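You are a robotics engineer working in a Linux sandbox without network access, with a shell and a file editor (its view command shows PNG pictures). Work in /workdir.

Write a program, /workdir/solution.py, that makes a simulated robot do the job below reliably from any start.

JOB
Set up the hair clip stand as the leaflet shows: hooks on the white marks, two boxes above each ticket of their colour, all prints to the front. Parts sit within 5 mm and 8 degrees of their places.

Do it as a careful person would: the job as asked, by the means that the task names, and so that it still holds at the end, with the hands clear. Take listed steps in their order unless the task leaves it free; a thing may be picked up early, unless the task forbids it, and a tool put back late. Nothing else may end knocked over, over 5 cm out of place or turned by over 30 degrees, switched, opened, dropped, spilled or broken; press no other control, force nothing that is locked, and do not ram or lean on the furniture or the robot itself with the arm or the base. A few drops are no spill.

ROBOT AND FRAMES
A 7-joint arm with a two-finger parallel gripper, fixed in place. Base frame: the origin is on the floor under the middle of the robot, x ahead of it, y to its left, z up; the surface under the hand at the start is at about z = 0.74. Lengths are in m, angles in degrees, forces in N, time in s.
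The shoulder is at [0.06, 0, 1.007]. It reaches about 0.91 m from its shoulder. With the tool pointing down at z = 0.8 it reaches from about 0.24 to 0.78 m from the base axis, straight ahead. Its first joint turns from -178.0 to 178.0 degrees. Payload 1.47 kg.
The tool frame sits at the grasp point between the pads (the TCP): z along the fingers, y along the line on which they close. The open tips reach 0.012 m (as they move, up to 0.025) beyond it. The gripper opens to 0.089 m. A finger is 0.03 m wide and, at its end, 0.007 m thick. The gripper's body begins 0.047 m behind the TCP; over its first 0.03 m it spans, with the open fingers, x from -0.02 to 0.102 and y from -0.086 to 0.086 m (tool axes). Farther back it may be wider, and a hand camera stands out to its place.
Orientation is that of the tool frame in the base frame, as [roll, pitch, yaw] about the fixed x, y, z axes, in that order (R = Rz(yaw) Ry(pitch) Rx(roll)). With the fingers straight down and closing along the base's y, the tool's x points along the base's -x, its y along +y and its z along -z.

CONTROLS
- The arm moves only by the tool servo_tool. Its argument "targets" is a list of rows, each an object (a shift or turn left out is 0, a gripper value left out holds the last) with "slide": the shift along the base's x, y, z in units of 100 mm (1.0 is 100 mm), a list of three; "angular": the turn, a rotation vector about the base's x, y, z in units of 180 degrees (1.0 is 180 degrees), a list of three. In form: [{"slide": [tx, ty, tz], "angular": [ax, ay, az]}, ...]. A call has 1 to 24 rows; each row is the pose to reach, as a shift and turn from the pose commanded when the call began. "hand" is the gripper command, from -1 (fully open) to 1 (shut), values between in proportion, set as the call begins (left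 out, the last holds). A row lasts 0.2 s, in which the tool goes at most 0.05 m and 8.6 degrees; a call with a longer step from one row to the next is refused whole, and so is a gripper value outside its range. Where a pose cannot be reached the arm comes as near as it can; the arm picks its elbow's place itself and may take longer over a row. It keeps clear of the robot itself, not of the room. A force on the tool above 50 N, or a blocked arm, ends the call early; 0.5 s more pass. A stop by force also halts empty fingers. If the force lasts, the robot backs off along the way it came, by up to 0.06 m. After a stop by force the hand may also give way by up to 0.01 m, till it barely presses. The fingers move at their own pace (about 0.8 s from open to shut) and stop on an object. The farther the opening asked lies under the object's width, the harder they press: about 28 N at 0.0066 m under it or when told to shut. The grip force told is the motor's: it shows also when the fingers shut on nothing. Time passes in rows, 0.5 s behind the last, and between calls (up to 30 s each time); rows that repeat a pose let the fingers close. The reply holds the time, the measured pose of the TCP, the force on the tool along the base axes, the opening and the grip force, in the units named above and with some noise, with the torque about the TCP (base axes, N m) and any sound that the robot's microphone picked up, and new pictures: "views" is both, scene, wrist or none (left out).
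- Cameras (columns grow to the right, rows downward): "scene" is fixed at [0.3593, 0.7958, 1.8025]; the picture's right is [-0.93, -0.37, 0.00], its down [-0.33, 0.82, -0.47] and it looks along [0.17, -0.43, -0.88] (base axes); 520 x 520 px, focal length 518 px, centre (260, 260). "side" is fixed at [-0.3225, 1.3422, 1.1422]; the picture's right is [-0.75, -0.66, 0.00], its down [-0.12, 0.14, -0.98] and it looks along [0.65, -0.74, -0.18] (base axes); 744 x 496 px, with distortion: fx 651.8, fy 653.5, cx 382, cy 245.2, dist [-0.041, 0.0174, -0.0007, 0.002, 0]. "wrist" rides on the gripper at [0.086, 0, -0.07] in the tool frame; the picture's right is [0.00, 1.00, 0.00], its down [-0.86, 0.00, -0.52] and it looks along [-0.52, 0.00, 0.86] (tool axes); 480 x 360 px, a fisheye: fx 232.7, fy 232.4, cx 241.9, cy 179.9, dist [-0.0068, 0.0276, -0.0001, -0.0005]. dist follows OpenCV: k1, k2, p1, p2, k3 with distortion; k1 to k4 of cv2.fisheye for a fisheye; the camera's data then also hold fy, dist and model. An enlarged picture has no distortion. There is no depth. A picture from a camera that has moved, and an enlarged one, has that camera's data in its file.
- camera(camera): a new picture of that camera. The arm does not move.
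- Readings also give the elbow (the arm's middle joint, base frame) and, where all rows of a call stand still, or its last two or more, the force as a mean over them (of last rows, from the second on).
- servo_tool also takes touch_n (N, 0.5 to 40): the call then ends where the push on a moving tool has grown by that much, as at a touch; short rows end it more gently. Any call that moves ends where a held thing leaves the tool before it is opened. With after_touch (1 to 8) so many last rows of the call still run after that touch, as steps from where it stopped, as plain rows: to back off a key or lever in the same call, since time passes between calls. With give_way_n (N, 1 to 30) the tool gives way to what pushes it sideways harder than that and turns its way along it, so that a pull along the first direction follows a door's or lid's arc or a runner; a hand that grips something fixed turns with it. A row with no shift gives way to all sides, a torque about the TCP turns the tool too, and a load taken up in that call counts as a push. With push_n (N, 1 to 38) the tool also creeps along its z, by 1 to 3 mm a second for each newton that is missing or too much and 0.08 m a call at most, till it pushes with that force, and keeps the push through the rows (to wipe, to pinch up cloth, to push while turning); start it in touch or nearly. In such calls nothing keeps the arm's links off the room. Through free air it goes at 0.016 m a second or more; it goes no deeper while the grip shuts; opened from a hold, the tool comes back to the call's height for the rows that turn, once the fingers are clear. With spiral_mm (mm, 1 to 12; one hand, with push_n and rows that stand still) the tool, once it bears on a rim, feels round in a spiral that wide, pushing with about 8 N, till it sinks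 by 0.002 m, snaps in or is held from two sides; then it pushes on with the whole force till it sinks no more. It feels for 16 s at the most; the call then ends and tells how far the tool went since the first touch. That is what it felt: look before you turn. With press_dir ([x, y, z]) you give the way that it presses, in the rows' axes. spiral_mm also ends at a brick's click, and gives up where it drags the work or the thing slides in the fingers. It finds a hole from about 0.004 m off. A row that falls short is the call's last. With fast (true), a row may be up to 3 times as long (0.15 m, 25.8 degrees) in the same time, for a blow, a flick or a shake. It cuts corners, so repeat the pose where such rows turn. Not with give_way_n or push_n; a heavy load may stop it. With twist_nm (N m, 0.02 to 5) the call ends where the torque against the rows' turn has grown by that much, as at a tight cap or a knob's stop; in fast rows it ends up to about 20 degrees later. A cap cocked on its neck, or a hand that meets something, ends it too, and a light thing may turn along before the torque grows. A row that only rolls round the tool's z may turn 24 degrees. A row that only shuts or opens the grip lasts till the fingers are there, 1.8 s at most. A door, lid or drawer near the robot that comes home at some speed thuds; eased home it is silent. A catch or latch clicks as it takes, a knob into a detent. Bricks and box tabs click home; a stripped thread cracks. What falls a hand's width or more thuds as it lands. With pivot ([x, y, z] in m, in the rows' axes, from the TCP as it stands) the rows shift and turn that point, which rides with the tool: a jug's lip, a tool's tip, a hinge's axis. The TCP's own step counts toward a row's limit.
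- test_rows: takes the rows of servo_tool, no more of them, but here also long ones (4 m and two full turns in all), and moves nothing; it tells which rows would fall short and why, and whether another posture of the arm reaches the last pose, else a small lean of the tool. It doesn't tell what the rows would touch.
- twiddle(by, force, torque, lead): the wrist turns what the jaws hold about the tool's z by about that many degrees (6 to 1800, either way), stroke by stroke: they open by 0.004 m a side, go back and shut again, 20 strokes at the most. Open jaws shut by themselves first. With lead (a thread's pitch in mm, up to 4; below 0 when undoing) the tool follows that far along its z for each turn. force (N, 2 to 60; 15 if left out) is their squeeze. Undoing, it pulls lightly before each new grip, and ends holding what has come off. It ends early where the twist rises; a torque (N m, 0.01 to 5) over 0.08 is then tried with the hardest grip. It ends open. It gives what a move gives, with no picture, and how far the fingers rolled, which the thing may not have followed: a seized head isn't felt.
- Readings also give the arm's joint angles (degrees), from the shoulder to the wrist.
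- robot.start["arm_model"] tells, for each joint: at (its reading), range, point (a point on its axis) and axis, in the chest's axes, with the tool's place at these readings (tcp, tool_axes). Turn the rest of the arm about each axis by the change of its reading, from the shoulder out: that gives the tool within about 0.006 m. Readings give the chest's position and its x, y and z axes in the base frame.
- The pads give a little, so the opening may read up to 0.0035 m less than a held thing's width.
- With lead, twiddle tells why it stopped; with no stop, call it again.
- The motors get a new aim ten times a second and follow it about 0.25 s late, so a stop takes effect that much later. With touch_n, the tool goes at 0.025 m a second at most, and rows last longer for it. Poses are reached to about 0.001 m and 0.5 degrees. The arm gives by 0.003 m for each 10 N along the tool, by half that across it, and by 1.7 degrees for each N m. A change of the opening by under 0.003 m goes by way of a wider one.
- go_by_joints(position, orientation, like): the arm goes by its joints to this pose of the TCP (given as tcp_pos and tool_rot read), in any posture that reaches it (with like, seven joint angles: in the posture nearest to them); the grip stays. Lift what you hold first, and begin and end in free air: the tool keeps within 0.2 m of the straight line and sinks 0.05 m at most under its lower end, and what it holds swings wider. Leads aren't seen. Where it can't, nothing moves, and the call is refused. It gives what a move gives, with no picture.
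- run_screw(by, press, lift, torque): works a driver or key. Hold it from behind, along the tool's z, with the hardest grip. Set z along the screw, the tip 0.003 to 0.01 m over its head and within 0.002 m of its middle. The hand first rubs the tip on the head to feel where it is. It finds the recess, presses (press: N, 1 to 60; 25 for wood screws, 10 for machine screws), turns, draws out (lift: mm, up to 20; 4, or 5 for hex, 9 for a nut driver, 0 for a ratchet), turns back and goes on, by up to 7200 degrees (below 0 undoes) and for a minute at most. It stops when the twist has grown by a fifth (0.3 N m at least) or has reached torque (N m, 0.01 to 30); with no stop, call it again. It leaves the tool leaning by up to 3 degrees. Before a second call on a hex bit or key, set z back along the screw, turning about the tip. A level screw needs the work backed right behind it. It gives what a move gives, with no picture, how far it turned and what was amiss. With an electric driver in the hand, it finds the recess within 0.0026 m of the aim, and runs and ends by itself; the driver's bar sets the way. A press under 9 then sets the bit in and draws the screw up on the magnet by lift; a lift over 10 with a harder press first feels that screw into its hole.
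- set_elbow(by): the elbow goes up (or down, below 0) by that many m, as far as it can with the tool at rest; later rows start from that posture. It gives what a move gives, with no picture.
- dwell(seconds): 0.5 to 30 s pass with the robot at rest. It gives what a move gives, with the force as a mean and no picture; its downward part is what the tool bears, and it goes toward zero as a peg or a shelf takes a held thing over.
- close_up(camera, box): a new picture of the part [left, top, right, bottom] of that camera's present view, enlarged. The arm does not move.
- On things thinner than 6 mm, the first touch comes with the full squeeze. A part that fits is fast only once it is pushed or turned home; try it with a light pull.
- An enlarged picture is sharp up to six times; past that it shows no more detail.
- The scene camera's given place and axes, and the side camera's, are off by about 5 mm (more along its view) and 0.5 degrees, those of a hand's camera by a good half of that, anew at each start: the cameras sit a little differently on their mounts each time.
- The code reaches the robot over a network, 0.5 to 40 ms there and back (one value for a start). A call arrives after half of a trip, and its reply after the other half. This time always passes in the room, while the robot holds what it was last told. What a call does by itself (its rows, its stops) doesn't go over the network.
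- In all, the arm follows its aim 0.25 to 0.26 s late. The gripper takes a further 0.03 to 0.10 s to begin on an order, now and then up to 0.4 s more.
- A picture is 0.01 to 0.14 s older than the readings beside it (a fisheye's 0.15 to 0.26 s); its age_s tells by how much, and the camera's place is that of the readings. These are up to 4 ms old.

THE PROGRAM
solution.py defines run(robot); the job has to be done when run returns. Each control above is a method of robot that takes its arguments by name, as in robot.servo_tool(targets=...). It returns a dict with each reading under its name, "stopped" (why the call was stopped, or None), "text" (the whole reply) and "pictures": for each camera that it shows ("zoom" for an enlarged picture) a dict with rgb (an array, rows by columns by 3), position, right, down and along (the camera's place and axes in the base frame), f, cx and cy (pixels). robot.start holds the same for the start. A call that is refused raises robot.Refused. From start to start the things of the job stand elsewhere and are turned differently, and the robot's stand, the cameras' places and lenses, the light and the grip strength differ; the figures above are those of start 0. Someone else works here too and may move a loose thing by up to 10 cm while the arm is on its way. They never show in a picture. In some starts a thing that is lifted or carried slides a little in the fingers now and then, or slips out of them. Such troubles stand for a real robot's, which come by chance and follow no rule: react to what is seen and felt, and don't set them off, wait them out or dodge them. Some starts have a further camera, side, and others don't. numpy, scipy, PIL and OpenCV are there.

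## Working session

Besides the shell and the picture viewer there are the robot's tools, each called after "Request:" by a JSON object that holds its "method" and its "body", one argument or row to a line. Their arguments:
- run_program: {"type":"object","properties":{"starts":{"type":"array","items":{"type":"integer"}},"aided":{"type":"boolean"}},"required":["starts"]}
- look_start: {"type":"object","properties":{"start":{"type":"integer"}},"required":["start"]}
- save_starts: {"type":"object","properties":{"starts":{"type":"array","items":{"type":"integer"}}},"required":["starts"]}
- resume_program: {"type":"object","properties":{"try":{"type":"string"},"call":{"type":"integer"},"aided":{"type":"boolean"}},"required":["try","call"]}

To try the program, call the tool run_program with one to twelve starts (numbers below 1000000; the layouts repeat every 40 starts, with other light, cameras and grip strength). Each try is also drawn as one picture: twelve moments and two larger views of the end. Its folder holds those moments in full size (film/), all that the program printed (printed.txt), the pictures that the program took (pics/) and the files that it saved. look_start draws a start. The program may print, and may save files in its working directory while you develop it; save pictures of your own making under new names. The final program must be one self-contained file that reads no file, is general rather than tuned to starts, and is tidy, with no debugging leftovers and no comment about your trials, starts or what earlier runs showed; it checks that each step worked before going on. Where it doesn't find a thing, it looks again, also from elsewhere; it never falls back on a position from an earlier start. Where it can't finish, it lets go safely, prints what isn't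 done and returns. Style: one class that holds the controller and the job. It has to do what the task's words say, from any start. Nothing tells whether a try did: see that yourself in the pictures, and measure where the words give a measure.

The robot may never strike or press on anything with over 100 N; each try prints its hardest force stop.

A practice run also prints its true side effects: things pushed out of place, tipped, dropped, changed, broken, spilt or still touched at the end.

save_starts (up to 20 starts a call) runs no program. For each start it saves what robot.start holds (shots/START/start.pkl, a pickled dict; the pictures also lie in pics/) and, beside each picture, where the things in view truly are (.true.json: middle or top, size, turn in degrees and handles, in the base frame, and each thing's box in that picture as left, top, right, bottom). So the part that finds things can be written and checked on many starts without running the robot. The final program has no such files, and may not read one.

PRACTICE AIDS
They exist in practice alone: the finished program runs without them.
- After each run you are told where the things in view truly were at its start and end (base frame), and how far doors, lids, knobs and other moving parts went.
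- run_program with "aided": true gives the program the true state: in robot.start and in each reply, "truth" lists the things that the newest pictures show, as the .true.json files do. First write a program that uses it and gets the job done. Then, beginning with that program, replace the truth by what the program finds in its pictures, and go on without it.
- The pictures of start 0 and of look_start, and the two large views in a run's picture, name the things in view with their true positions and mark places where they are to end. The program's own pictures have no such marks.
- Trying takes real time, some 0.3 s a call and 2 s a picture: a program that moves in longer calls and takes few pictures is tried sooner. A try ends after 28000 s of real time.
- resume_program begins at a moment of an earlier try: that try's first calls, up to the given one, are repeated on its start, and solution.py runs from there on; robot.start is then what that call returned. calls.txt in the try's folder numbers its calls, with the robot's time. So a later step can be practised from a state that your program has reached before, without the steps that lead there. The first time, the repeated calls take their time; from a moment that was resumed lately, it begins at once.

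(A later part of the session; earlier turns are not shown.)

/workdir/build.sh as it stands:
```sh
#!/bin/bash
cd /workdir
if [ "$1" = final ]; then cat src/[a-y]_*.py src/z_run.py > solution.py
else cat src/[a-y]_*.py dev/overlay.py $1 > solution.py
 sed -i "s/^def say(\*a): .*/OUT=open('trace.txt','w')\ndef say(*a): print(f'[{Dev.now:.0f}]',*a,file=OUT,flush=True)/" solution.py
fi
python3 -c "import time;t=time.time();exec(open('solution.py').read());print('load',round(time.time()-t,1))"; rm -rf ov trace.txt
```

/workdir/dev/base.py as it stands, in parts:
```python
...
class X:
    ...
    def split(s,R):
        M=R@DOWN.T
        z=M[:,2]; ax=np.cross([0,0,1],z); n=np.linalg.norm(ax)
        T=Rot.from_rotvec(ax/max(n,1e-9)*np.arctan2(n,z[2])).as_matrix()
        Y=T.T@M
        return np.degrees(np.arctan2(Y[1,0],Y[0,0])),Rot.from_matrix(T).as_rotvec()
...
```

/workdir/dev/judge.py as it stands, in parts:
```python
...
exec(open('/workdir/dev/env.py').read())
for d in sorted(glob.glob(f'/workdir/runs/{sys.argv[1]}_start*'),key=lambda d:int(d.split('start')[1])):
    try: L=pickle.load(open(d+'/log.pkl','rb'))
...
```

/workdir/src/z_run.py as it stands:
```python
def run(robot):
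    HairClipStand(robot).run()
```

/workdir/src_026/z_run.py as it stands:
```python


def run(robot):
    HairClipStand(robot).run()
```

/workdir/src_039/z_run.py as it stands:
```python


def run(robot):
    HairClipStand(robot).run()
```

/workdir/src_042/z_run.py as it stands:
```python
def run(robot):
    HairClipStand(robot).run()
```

View /workdir/v/a.png

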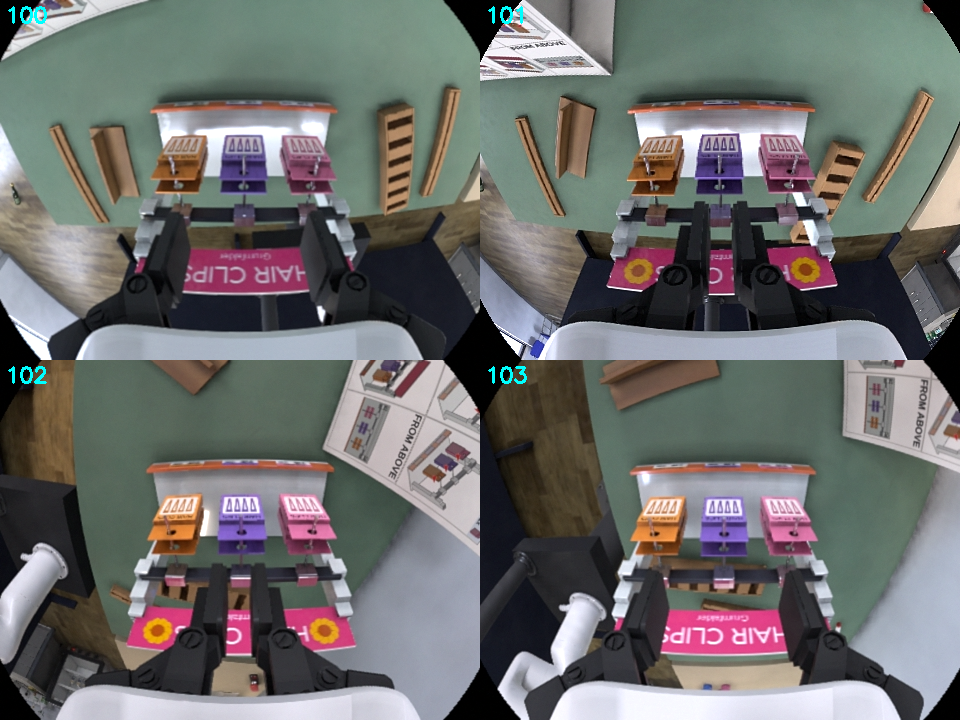

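View /workdir/runs/042_start100/film.png

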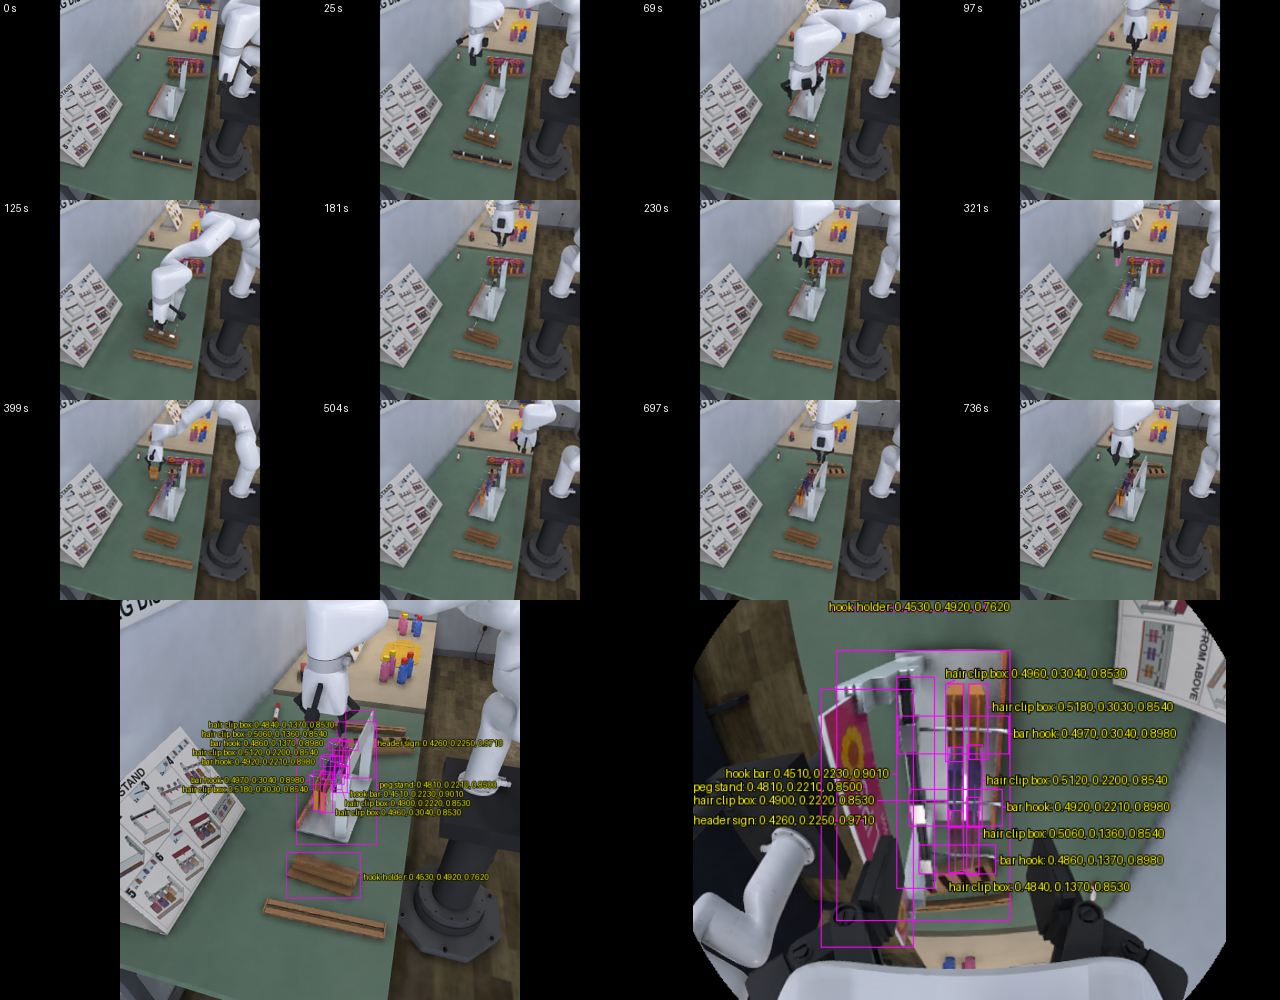

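```bash
cd /workdir && cat > dev/ends.py <<'E'
"""python3 dev/ends.py RUN : the tickets, and the last front view of each try"""
import sys,glob,cv2,numpy as np
T=[]
for d in sorted(glob.glob(f'/workdir/runs/{sys.argv[1]}_start*'),key=lambda d:int(d.split('start')[1])):
    W=sorted(glob.glob(d+'/pics/*_wrist.png'),key=lambda f:int(f.split('/')[-1].split('_')[0])); k=9+(W[0].endswith('000_wrist.png'))
    row=[]
    for w in (W[k],W[-2]):
        a=cv2.imread(w); a=np.clip(a*(110/a.mean()),0,255).astype(np.uint8)[30:330,90:390]; row.append(a)
    a=np.hstack(row); cv2.putText(a,d.split('start')[1],(5,22),0,0.7,(255,255,0),2); T.append(a)
while len(T)%2: T.append(T[0]*0)
cv2.imwrite('/workdir/v/a.png',np.vstack([np.hstack(T[i:i+2]) for i in range(0,len(T),2)]))
E
python3 dev/ends.py 042; ./build.sh
```

```text
load 3.8
```

View /workdir/v/a.png

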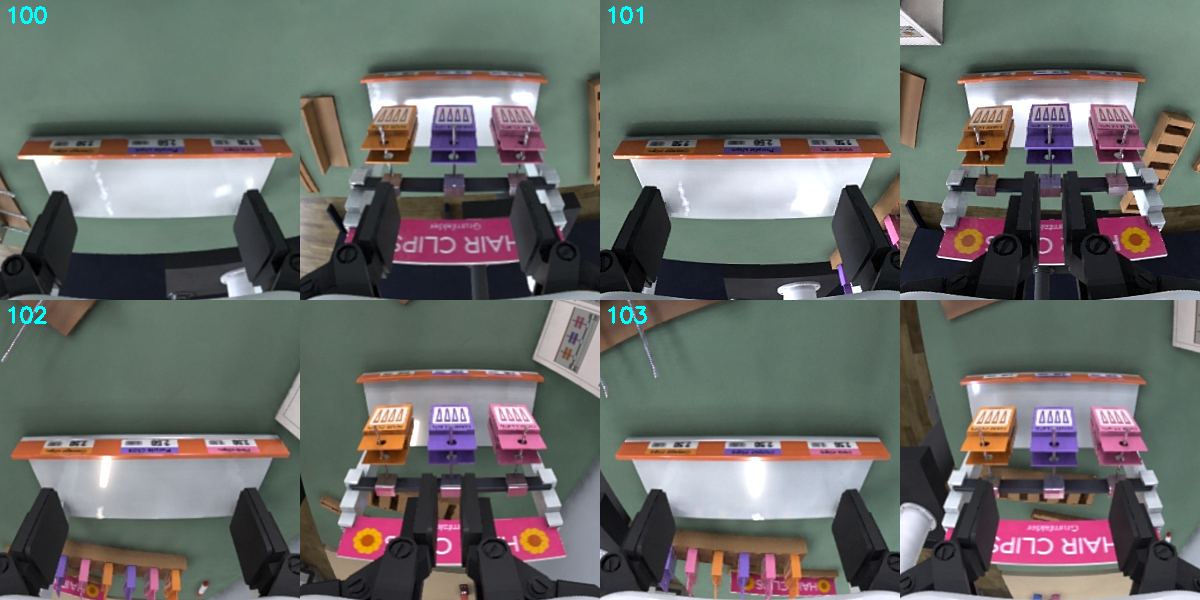

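Request:
{"method": "run_program", "body": {
  "starts": [100,26],
  "aided": true
}}

```text
start 100: the program ran to its end; ended at 551 s after 385 calls; force stops 0; side effects: none; picture: runs/043_start100/film.png
truly, at the start (base frame, m): peg stand middle [0.481, 0.221, 0.85], turned 86.0 degrees; hook bar middle [0.421, 0.612, 0.755], turned 2.0 degrees; header sign middle [0.461, -0.23, 0.775], turned -173.0 degrees; bar hook middle [0.395, 0.466, 0.773], turned -7.0 degrees; hair clip box middle [0.358, -0.124, 0.794], turned -72.0 degrees; hair clip box middle [0.484, -0.084, 0.794], turned -72.0 degrees; bar hook middle [0.449, 0.46, 0.773], turned -7.0 degrees; hair clip box middle [0.316, -0.138, 0.794], turned -72.0 degrees; hair clip box middle [0.442, -0.097, 0.794], turned -72.0 degrees; bar hook middle [0.504, 0.454, 0.773], turned -7.0 degrees; hair clip box middle [0.4, -0.111, 0.794], turned -72.0 degrees; hair clip box middle [0.526, -0.07, 0.794], turned -72.0 degrees; hook holder middle [0.453, 0.49, 0.762], turned -7.0 degrees; bar holder middle [0.421, 0.612, 0.745], turned 2.0 degrees
truly, at the end (base frame, m): peg stand middle [0.481, 0.221, 0.85], turned 86.0 degrees; hook bar middle [0.451, 0.222, 0.901], turned -94.0 degrees; header sign middle [0.427, 0.224, 0.971], turned 86.0 degrees; bar hook middle [0.486, 0.135, 0.898], turned 86.0 degrees; hair clip box middle [0.506, 0.134, 0.854], turned 86.0 degrees; hair clip box middle [0.483, 0.135, 0.853], turned 86.0 degrees; bar hook middle [0.492, 0.221, 0.898], turned 86.0 degrees; hair clip box middle [0.512, 0.22, 0.854], turned 86.0 degrees; hair clip box middle [0.49, 0.221, 0.853], turned 87.0 degrees; bar hook middle [0.497, 0.303, 0.898], turned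 86.0 degrees; hair clip box middle [0.518, 0.302, 0.854], turned 86.0 degrees; hair clip box middle [0.493, 0.304, 0.853], turned 86.0 degrees; slotted carton middle [0.42, -0.103, 0.756], turned -72.0 degrees
DONE 551s b1 h1 h1 h2 b1 b1 b1 b1 b1 b1 s1

start 26: the program ran to its end; ended at 648 s after 433 calls; force stops 0; side effects: none; picture: runs/043_start26/film.png
truly, at the start (base frame, m): peg stand middle [0.685, 0.003, 0.85], turned 55.0 degrees; hook bar middle [0.591, 0.39, 0.755], turned -6.0 degrees; header sign middle [0.624, -0.463, 0.775], turned -155.0 degrees; bar hook middle [0.456, 0.23, 0.773], turned 13.0 degrees; hair clip box middle [0.474, -0.269, 0.794], turned -87.0 degrees; hair clip box middle [0.606, -0.263, 0.794], turned -87.0 degrees; bar hook middle [0.51, 0.243, 0.773], turned 13.0 degrees; hair clip box middle [0.43, -0.272, 0.794], turned -87.0 degrees; hair clip box middle [0.562, -0.265, 0.794], turned -87.0 degrees; bar hook middle [0.563, 0.255, 0.773], turned 13.0 degrees; hair clip box middle [0.518, -0.267, 0.794], turned -87.0 degrees; hair clip box middle [0.65, -0.261, 0.794], turned -87.0 degrees; slotted carton middle [0.54, -0.266, 0.756], turned -87.0 degrees
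truly, at the end (base frame, m): peg stand middle [0.685, 0.003, 0.85], turned 55.0 degrees; hook bar middle [0.661, 0.02, 0.901], turned -125.0 degrees; header sign middle [0.64, 0.034, 0.971], turned 55.0 degrees; bar hook middle [0.644, -0.073, 0.898], turned 55.0 degrees; hair clip box middle [0.643, -0.072, 0.853], turned 54.0 degrees; hair clip box middle [0.66, -0.084, 0.854], turned 55.0 degrees; bar hook middle [0.743, 0.066, 0.898], turned 55.0 degrees; hair clip box middle [0.709, -0.014, 0.854], turned 55.0 degrees; hair clip box middle [0.691, -0.001, 0.853], turned 54.0 degrees; bar hook middle [0.694, -0.003, 0.898], turned 55.0 degrees; hair clip box middle [0.741, 0.068, 0.853], turned 60.0 degrees; hair clip box middle [0.759, 0.056, 0.854], turned 54.0 degrees; slotted carton middle [0.539, -0.266, 0.756], turned -87.0 degrees
the hook slipped out of the fingers
the hook slipped out of the fingers
the box is not where it was
DONE 648s b1 h1 h3 h1 b2 b1 b1 b2 b1 b1 s1
```

```bash
cd /workdir && ./build.sh final && wc -l solution.py && grep -n "trace\|log.pkl\|truth" solution.py | head; diff -r src src_042 && echo same; md5sum solution.py; ls tries 2>/dev/null | tail -5; ls
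```

```text
load 2.9
2109 solution.py
same
32e37c2c64749976f9352a5174e1f70d  solution.py
__pycache__
build.sh
dev
layouts.py
pics
runs
shots
solution.py
src
src_015
src_019
src_026
src_039
src_042
start0
v
```

Request:
{"method": "run_program", "body": {
  "starts": [104,105,106,107]
}}

```text
start 104: the program ran to its end; ended at 577 s after 382 calls; force stops 0; side effects: none; picture: runs/044_start104/film.png
truly, at the start (base frame, m): peg stand middle [0.519, 0.114, 0.85], turned 170.0 degrees; hook bar middle [0.509, 0.58, 0.755], turned 2.0 degrees; header sign middle [0.593, -0.213, 0.775], turned 157.0 degrees; bar hook middle [0.402, 0.371, 0.773], turned -8.0 degrees; hair clip box middle [0.55, -0.08, 0.794], turned -85.0 degrees; hair clip box middle [0.681, -0.069, 0.794], turned -85.0 degrees; bar hook middle [0.457, 0.364, 0.773], turned -8.0 degrees; hair clip box middle [0.506, -0.083, 0.794], turned -85.0 degrees; hair clip box middle [0.637, -0.073, 0.794], turned -85.0 degrees; bar hook middle [0.511, 0.356, 0.773], turned -8.0 degrees; hair clip box middle [0.593, -0.076, 0.794], turned -85.0 degrees; hair clip box middle [0.725, -0.065, 0.794], turned -85.0 degrees; hook holder middle [0.461, 0.394, 0.762], turned -8.0 degrees; slotted carton middle [0.615, -0.074, 0.756], turned -85.0 degrees
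truly, at the end (base frame, m): peg stand middle [0.519, 0.114, 0.85], turned 170.0 degrees; hook bar middle [0.515, 0.084, 0.901], turned -10.0 degrees; header sign middle [0.509, 0.06, 0.971], turned 170.0 degrees; bar hook middle [0.606, 0.11, 0.898], turned 170.0 degrees; hair clip box middle [0.61, 0.13, 0.854], turned 170.0 degrees; hair clip box middle [0.607, 0.109, 0.853], turned 171.0 degrees; bar hook middle [0.522, 0.124, 0.898], turned 170.0 degrees; hair clip box middle [0.522, 0.122, 0.853], turned 171.0 degrees; hair clip box middle [0.526, 0.144, 0.854], turned 171.0 degrees; bar hook middle [0.439, 0.138, 0.898], turned 170.0 degrees; hair clip box middle [0.443, 0.159, 0.854], turned 170.0 degrees; hair clip box middle [0.439, 0.136, 0.853], turned 171.0 degrees; slotted carton middle [0.616, -0.074, 0.756], turned -85.0 degrees; hook holder middle [0.461, 0.393, 0.762], turned -9.0 degrees

start 105: the program ran to its end; ended at 553 s after 372 calls; force stops 0; side effects: none; picture: runs/044_start105/film.png
truly, at the start (base frame, m): peg stand middle [0.568, 0.306, 0.85], turned 83.0 degrees; hook bar middle [0.159, 0.53, 0.755], turned 40.0 degrees; header sign middle [0.781, -0.042, 0.775], turned -119.0 degrees; bar hook middle [0.214, 0.379, 0.773], turned 7.0 degrees; hair clip box middle [0.592, 0.011, 0.794], turned -47.0 degrees; hair clip box middle [0.689, 0.101, 0.794], turned -47.0 degrees; bar hook middle [0.269, 0.386, 0.773], turned 7.0 degrees; hair clip box middle [0.56, -0.019, 0.794], turned -47.0 degrees; hair clip box middle [0.656, 0.071, 0.794], turned -47.0 degrees; bar hook middle [0.323, 0.393, 0.773], turned 7.0 degrees; hair clip box middle [0.624, 0.041, 0.794], turned -47.0 degrees; hair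 clip box middle [0.721, 0.131, 0.794], turned -47.0 degrees; hook holder middle [0.265, 0.416, 0.762], turned 7.0 degrees; bar holder middle [0.159, 0.53, 0.745], turned 40.0 degrees
truly, at the end (base frame, m): peg stand middle [0.568, 0.306, 0.85], turned 83.0 degrees; hook bar middle [0.538, 0.309, 0.901], turned -97.0 degrees; header sign middle [0.513, 0.313, 0.971], turned 83.0 degrees; bar hook middle [0.589, 0.388, 0.898], turned 83.0 degrees; hair clip box middle [0.565, 0.219, 0.853], turned 83.0 degrees; hair clip box middle [0.588, 0.216, 0.854], turned 83.0 degrees; bar hook middle [0.578, 0.303, 0.898], turned 83.0 degrees; hair clip box middle [0.6, 0.301, 0.854], turned 83.0 degrees; hair clip box middle [0.577, 0.304, 0.853], turned 83.0 degrees; bar hook middle [0.568, 0.219, 0.898], turned 83.0 degrees; hair clip box middle [0.586, 0.389, 0.853], turned 84.0 degrees; hair clip box middle [0.609, 0.386, 0.854], turned 83.0 degrees; slotted carton middle [0.64, 0.056, 0.756], turned -47.0 degrees

start 106: the program ran to its end; ended at 630 s after 422 calls; force stops 0; side effects: none; picture: runs/044_start106/film.png
truly, at the start (base frame, m): peg stand middle [0.685, 0.003, 0.85], turned 55.0 degrees; hook bar middle [0.591, 0.39, 0.755], turned -6.0 degrees; header sign middle [0.624, -0.463, 0.775], turned -155.0 degrees; bar hook middle [0.456, 0.23, 0.773], turned 13.0 degrees; hair clip box middle [0.474, -0.269, 0.794], turned -87.0 degrees; hair clip box middle [0.606, -0.263, 0.794], turned -87.0 degrees; bar hook middle [0.51, 0.243, 0.773], turned 13.0 degrees; hair clip box middle [0.43, -0.272, 0.794], turned -87.0 degrees; hair clip box middle [0.562, -0.265, 0.794], turned -87.0 degrees; bar hook middle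 [0.563, 0.255, 0.773], turned 13.0 degrees; hair clip box middle [0.518, -0.267, 0.794], turned -87.0 degrees; hair clip box middle [0.65, -0.261, 0.794], turned -87.0 degrees; hook holder middle [0.503, 0.272, 0.762], turned 13.0 degrees; bar holder middle [0.591, 0.39, 0.745], turned -6.0 degrees
truly, at the end (base frame, m): peg stand middle [0.685, 0.003, 0.85], turned 55.0 degrees; hook bar middle [0.661, 0.021, 0.901], turned -125.0 degrees; header sign middle [0.641, 0.035, 0.971], turned 55.0 degrees; bar hook middle [0.694, -0.002, 0.898], turned 55.0 degrees; hair clip box middle [0.645, -0.071, 0.853], turned 54.0 degrees; hair clip box middle [0.662, -0.083, 0.854], turned 55.0 degrees; bar hook middle [0.744, 0.067, 0.898], turned 55.0 degrees; hair clip box middle [0.712, -0.015, 0.854], turned 54.0 degrees; hair clip box middle [0.692, 0.0, 0.853], turned 55.0 degrees; bar hook middle [0.645, -0.071, 0.898], turned 55.0 degrees; hair clip box middle [0.742, 0.069, 0.853], turned 54.0 degrees; hair clip box middle [0.76, 0.057, 0.854], turned 58.0 degrees; slotted carton middle [0.54, -0.266, 0.756], turned -87.0 degrees
the box is not where it was
the box is not where it was

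start 107: the program ran to its end; ended at 584 s after 410 calls; force stops 0; side effects: none; picture: runs/044_start107/film.png
truly, at the start (base frame, m): peg stand middle [0.505, 0.326, 0.85], turned 169.0 degrees; hook bar middle [0.442, 0.744, 0.751], turned 4.0 degrees; header sign middle [0.52, -0.117, 0.775], turned 179.0 degrees; bar hook middle [0.285, 0.523, 0.752], turned -26.0 degrees; hair clip box middle [0.447, 0.0, 0.794], turned -100.0 degrees; hair clip box middle [0.577, -0.022, 0.794], turned -100.0 degrees; bar hook middle [0.362, 0.524, 0.773], turned -27.0 degrees; hair clip box middle [0.404, 0.008, 0.794], turned -100.0 degrees; hair clip box middle [0.534, -0.015, 0.794], turned -100.0 degrees; bar hook middle [0.411, 0.499, 0.773], turned -27.0 degrees; hair clip box middle [0.49, -0.007, 0.794], turned -100.0 degrees; hair clip box middle [0.62, -0.03, 0.794], turned -100.0 degrees
truly, at the end (base frame, m): peg stand middle [0.505, 0.326, 0.85], turned 169.0 degrees; hook bar middle [0.5, 0.296, 0.901], turned 169.0 degrees; header sign middle [0.494, 0.272, 0.971], turned 169.0 degrees; bar hook middle [0.508, 0.336, 0.898], turned 169.0 degrees; hair clip box middle [0.591, 0.317, 0.853], turned 169.0 degrees; hair clip box middle [0.595, 0.34, 0.854], turned 169.0 degrees; bar hook middle [0.424, 0.352, 0.898], turned 169.0 degrees; hair clip box middle [0.508, 0.334, 0.853], turned 169.0 degrees; hair clip box middle [0.512, 0.356, 0.854], turned 169.0 degrees; bar hook middle [0.591, 0.32, 0.898], turned 169.0 degrees; hair clip box middle [0.423, 0.348, 0.853], turned 169.0 degrees; hair clip box middle [0.428, 0.371, 0.854], turned 169.0 degrees; hook holder middle [0.376, 0.552, 0.762], turned -27.0 degrees
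```

```bash
cd /workdir && cat dev/chk.py && python3 dev/ends.py 044 && python3 dev/chk.py <<E
104 519 114 170|r 515 84 901 -10|s 509 60 971 170|h 606 110 898 170|b 610 130 854 170|b 607 109 853 171|h 522 124 898 170|b 522 122 853 171|b 526 144 854 171|h 439 138 898 170|b 443 159 854 170|b 439 136 853 171
105 568 306 83|r 538 309 901 -97|s 513 313 971 83|h 589 388 898 83|b 565 219 853 83|b 588 216 854 83|h 578 303 898 83|b 600 301 854 83|b 577 304 853 83|h 568 219 898 83|b 586 389 853 84|b 609 386 854 83
106 685 3 55|r 661 21 901 -125|s 641 35 971 55|h 694 -2 898 55|b 645 -71 853 54|b 662 -83 854 55|h 744 67 898 55|b 712 -15 854 54|b 692 0 853 55|h 645 -71 898 55|b 742 69 853 54|b 760 57 854 58
107 505 326 169|r 500 296 901 169|s 494 272 971 169|h 508 336 898 169|b 591 317 853 169|b 595 340 854 169|h 424 352 898 169|b 508 334 853 169|b 512 356 854 169|h 591 320 898 169|b 423 348 853 169|b 428 371 854 169
E
```

```text
"""python3 dev/chk.py 'name sx sy yaw | kind x y z yaw | ...' (mm) : errors against the places"""
import sys,numpy as np
G={'r':[(0,30.3,901)],'s':[(0,55.2,971)],'h':[(x,-10.7,898) for x in(-85,0,85)],'b':[(x,y,z) for x in(-85,0,85) for y,z in((-7.2,853),(-30.2,854))]}
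for line in sys.stdin:
    if not line.strip(): continue
    a=[p.split() for p in line.split('|')]; sx,sy,t=map(float,a[0][1:]); c,s=np.cos(np.radians(t)),np.sin(np.radians(t)); E=[]; A=[]; used=set()
    for k,x,y,z,w in a[1:]:
        d=np.array([float(x)-sx,float(y)-sy]); p=np.array([c*d[0]+s*d[1],-s*d[0]+c*d[1],float(z)]); g=min(G[k],key=lambda g:np.linalg.norm(p-g)); used.add((k,g))
        m=180 if k=='r' else 360; E.append(np.linalg.norm(p-g)); A.append(abs((float(w)-t+m/2)%m-m/2))
    print(a[0][0],len(used),'places; worst',round(max(E),1),'mm',max(A),'deg',np.round(E,1))
104 11 places; worst 4.0 mm 1.0 deg [1.3 0.6 1.5 2.3 4.  1.3 2.  1.8 2.3 2.5 2.5]
105 11 places; worst 2.4 mm 1.0 deg [0.7 0.3 1.1 1.8 2.  1.8 2.4 2.2 1.4 0.7 1. ]
106 11 places; worst 2.9 mm 3.0 deg [1.  1.3 1.2 2.9 1.4 1.6 2.4 1.6 1.8 2.4 2.3]
107 11 places; worst 1.9 mm 0.0 deg [0.8 0.5 1.1 1.2 1.  0.8 1.9 1.3 0.6 1.3 1.1]
```

View /workdir/v/a.png

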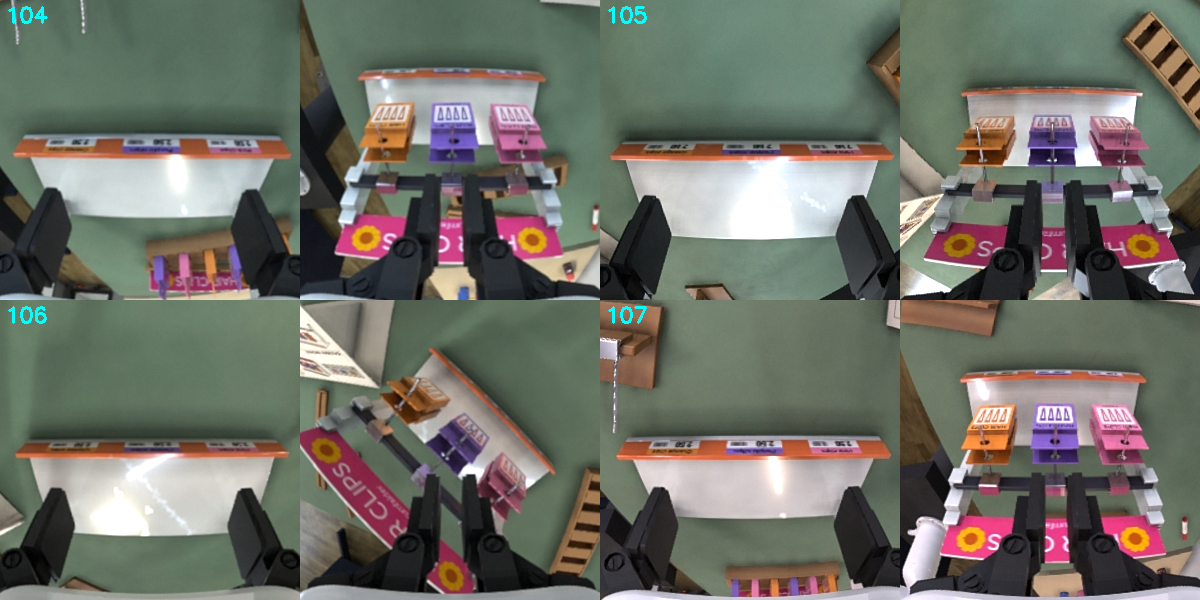

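Request:
{"method": "run_program", "body": {
  "starts": [108,109,110,111]
}}

```text
start 108: the program ran to its end; ended at 729 s after 482 calls; force stops 0; side effects: none; picture: runs/045_start108/film.png
truly, at the start (base frame, m): peg stand middle [0.54, 0.27, 0.85], turned 23.0 degrees; hook bar middle [0.455, 0.762, 0.751], turned -14.0 degrees; header sign middle [0.518, -0.179, 0.775], turned 150.0 degrees; bar hook middle [0.318, 0.462, 0.773], turned 26.0 degrees; hair clip box middle [0.408, 0.044, 0.794], turned -93.0 degrees; hair clip box middle [0.54, 0.039, 0.794], turned -93.0 degrees; bar hook middle [0.367, 0.487, 0.773], turned 26.0 degrees; hair clip box middle [0.364, 0.046, 0.794], turned -93.0 degrees; hair clip box middle [0.496, 0.041, 0.794], turned -93.0 degrees; bar hook middle [0.417, 0.511, 0.773], turned 26.0 degrees; hair clip box middle [0.452, 0.042, 0.794], turned -93.0 degrees; hair clip box middle [0.584, 0.037, 0.794], turned -93.0 degrees; hook holder middle [0.354, 0.514, 0.762], turned 26.0 degrees
truly, at the end (base frame, m): peg stand middle [0.54, 0.27, 0.85], turned 23.0 degrees; hook bar middle [0.529, 0.298, 0.901], turned -157.0 degrees; header sign middle [0.517, 0.32, 0.971], turned 24.0 degrees; bar hook middle [0.546, 0.261, 0.898], turned 23.0 degrees; hair clip box middle [0.475, 0.208, 0.854], turned 23.0 degrees; hair clip box middle [0.466, 0.23, 0.853], turned 23.0 degrees; bar hook middle [0.467, 0.227, 0.898], turned 23.0 degrees; hair clip box middle [0.554, 0.241, 0.854], turned 23.0 degrees; hair clip box middle [0.545, 0.263, 0.853], turned 24.0 degrees; bar hook middle [0.622, 0.294, 0.898], turned 23.0 degrees; hair clip box middle [0.63, 0.275, 0.854], turned 23.0 degrees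; hair clip box middle [0.62, 0.297, 0.853], turned 23.0 degrees; slotted carton middle [0.474, 0.042, 0.756], turned -92.0 degrees; leaflet middle [0.722, 0.65, 0.873], turned -96.0 degrees
the bar slipped out of the fingers
the hook slipped out of the fingers

start 109: the program ran to its end; ended at 526 s after 358 calls; force stops 0; side effects: none; picture: runs/045_start109/film.png
truly, at the start (base frame, m): peg stand middle [0.473, 0.154, 0.85], turned 31.0 degrees; hook bar middle [0.288, 0.448, 0.751], turned -87.0 degrees; header sign middle [0.555, -0.184, 0.775], turned -154.0 degrees; bar hook middle [0.374, 0.468, 0.773], turned 5.0 degrees; hair clip box middle [0.426, -0.045, 0.794], turned -89.0 degrees; hair clip box middle [0.558, -0.043, 0.794], turned -89.0 degrees; bar hook middle [0.429, 0.473, 0.773], turned 5.0 degrees; hair clip box middle [0.382, -0.046, 0.794], turned -89.0 degrees; hair clip box middle [0.514, -0.043, 0.794], turned -89.0 degrees; bar hook middle [0.484, 0.477, 0.773], turned 5.0 degrees; hair clip box middle [0.47, -0.044, 0.794], turned -89.0 degrees; hair clip box middle [0.602, -0.042, 0.794], turned -89.0 degrees; hook holder middle [0.427, 0.503, 0.762], turned 5.0 degrees; bar holder middle [0.456, 0.59, 0.745], turned 0.0 degrees
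truly, at the end (base frame, m): peg stand middle [0.473, 0.154, 0.85], turned 31.0 degrees; hook bar middle [0.457, 0.179, 0.901], turned -149.0 degrees; header sign middle [0.444, 0.201, 0.971], turned 31.0 degrees; bar hook middle [0.478, 0.145, 0.898], turned 31.0 degrees; hair clip box middle [0.415, 0.084, 0.854], turned 30.0 degrees; hair clip box middle [0.404, 0.103, 0.853], turned 30.0 degrees; bar hook middle [0.405, 0.101, 0.898], turned 31.0 degrees; hair clip box middle [0.488, 0.128, 0.854], turned 31.0 degrees; hair clip box middle [0.476, 0.147, 0.853], turned 31.0 degrees; bar hook middle [0.551, 0.188, 0.898], turned 31.0 degrees; hair clip box middle [0.561, 0.171, 0.854], turned 31.0 degrees; hair clip box middle [0.549, 0.191, 0.853], turned 31.0 degrees; slotted carton middle [0.491, -0.044, 0.756], turned -89.0 degrees; sign holder middle [0.555, -0.184, 0.75], turned 25.0 degrees
the bar is not where it was

start 110: the program ran to its end; ended at 548 s after 383 calls; force stops 0; side effects: none; picture: runs/045_start110/film.png
truly, at the start (base frame, m): peg stand middle [0.351, 0.379, 0.85], turned 169.0 degrees; hook bar middle [-0.001, 0.675, 0.755], turned 35.0 degrees; header sign middle [0.658, 0.12, 0.775], turned -155.0 degrees; bar hook middle [0.142, 0.524, 0.773], turned 75.0 degrees; hair clip box middle [0.505, 0.178, 0.794], turned -49.0 degrees; hair clip box middle [0.605, 0.264, 0.794], turned -49.0 degrees; bar hook middle [0.156, 0.577, 0.773], turned 75.0 degrees; hair clip box middle [0.472, 0.15, 0.794], turned -49.0 degrees; hair clip box middle [0.572, 0.236, 0.794], turned -49.0 degrees; bar hook middle [0.171, 0.63, 0.773], turned 75.0 degrees; hair clip box middle [0.538, 0.207, 0.794], turned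 -49.0 degrees; hair clip box middle [0.639, 0.293, 0.794], turned -49.0 degrees; hook holder middle [0.127, 0.585, 0.762], turned 75.0 degrees; slotted carton middle [0.555, 0.221, 0.756], turned -49.0 degrees
truly, at the end (base frame, m): peg stand middle [0.351, 0.379, 0.85], turned 169.0 degrees; hook bar middle [0.346, 0.35, 0.901], turned -11.0 degrees; header sign middle [0.34, 0.325, 0.971], turned 170.0 degrees; bar hook middle [0.354, 0.389, 0.898], turned 169.0 degrees; hair clip box middle [0.442, 0.393, 0.854], turned 169.0 degrees; hair clip box middle [0.437, 0.371, 0.853], turned 169.0 degrees; bar hook middle [0.438, 0.374, 0.898], turned 169.0 degrees; hair clip box middle [0.353, 0.387, 0.853], turned 170.0 degrees; hair clip box middle [0.358, 0.41, 0.854], turned 169.0 degrees; bar hook middle [0.27, 0.405, 0.898], turned 169.0 degrees; hair clip box middle [0.273, 0.424, 0.854], turned 169.0 degrees; hair clip box middle [0.269, 0.403, 0.853], turned 169.0 degrees; slotted carton middle [0.555, 0.221, 0.756], turned -49.0 degrees

start 111: the program ran to its end; ended at 523 s after 363 calls; force stops 0; side effects: none; picture: runs/045_start111/film.png
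truly, at the start (base frame, m): peg stand middle [0.484, 0.186, 0.85], turned -84.0 degrees; hook bar middle [0.44, 0.701, 0.751], turned 25.0 degrees; header sign middle [0.425, -0.236, 0.775], turned -159.0 degrees; bar hook middle [0.239, 0.485, 0.755], turned -117.0 degrees; hair clip box middle [0.418, -0.094, 0.794], turned -88.0 degrees; hair clip box middle [0.55, -0.09, 0.794], turned -88.0 degrees; bar hook middle [0.318, 0.456, 0.773], turned -3.0 degrees; hair clip box middle [0.374, -0.096, 0.794], turned -88.0 degrees; hair clip box middle [0.506, -0.091, 0.794], turned -88.0 degrees; bar hook middle [0.381, 0.418, 0.752], turned -7.0 degrees; hair clip box middle [0.462, -0.093, 0.794], turned -88.0 degrees; hair clip box middle [0.594, -0.088, 0.794], turned -88.0 degrees; hook holder middle [0.32, 0.486, 0.762], turned -3.0 degrees; bar holder middle [0.406, 0.59, 0.745], turned 0.0 degrees
truly, at the end (base frame, m): peg stand middle [0.484, 0.186, 0.85], turned -84.0 degrees; hook bar middle [0.513, 0.189, 0.901], turned -84.0 degrees; header sign middle [0.539, 0.191, 0.971], turned -84.0 degrees; bar hook middle [0.465, 0.271, 0.898], turned -84.0 degrees; hair clip box middle [0.444, 0.269, 0.854], turned -84.0 degrees; hair clip box middle [0.467, 0.271, 0.853], turned -84.0 degrees; bar hook middle [0.481, 0.102, 0.898], turned -84.0 degrees; hair clip box middle [0.453, 0.183, 0.854], turned -84.0 degrees; hair clip box middle [0.475, 0.185, 0.853], turned -84.0 degrees; bar hook middle [0.473, 0.186, 0.898], turned -84.0 degrees; hair clip box middle [0.484, 0.102, 0.853], turned -85.0 degrees; hair clip box middle [0.46, 0.1, 0.854], turned -85.0 degrees; hook holder middle [0.32, 0.486, 0.762], turned -3.0 degrees
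```

```bash
cd /workdir && python3 dev/ends.py 045 && python3 dev/chk.py <<E
108 540 270 23|r 529 298 901 -157|s 517 320 971 24|h 546 261 898 23|b 475 208 854 23|b 466 230 853 23|h 467 227 898 23|b 554 241 854 23|b 545 263 853 24|h 622 294 898 23|b 630 275 854 23|b 620 297 853 23
109 473 154 31|r 457 179 901 -149|s 444 201 971 31|h 478 145 898 31|b 415 84 854 30|b 404 103 853 30|h 405 101 898 31|b 488 128 854 31|b 476 147 853 31|h 551 188 898 31|b 561 171 854 31|b 549 191 853 31
110 351 379 169|r 346 350 901 -11|s 340 325 971 170|h 354 389 898 169|b 442 393 854 169|b 437 371 853 169|h 438 374 898 169|b 353 387 853 170|b 358 410 854 169|h 270 405 898 169|b 273 424 854 169|b 269 403 853 169
111 484 186 -84|r 513 189 901 -84|s 539 191 971 -84|h 465 271 898 -84|b 444 269 854 -84|b 467 271 853 -84|h 481 102 898 -84|b 453 183 854 -84|b 475 185 853 -84|h 473 186 898 -84|b 484 102 853 -85|b 460 100 854 -85
E
```

```text
108 11 places; worst 2.5 mm 1.0 deg [0.8 1.6 2.  1.7 1.4 1.1 2.5 2.2 0.8 0.4 1.1]
109 11 places; worst 1.1 mm 1.0 deg [1.  0.7 0.5 0.8 1.1 0.7 0.6 1.1 0.7 1.  0.8]
110 11 places; worst 1.9 mm 1.0 deg [1.1 0.5 1.1 1.9 1.7 1.7 1.1 1.8 0.8 0.9 0.7]
111 11 places; worst 3.3 mm 1.0 deg [1.1 0.8 1.7 1.9 1.5 2.1 1.  1.9 1.2 2.2 3.3]
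```

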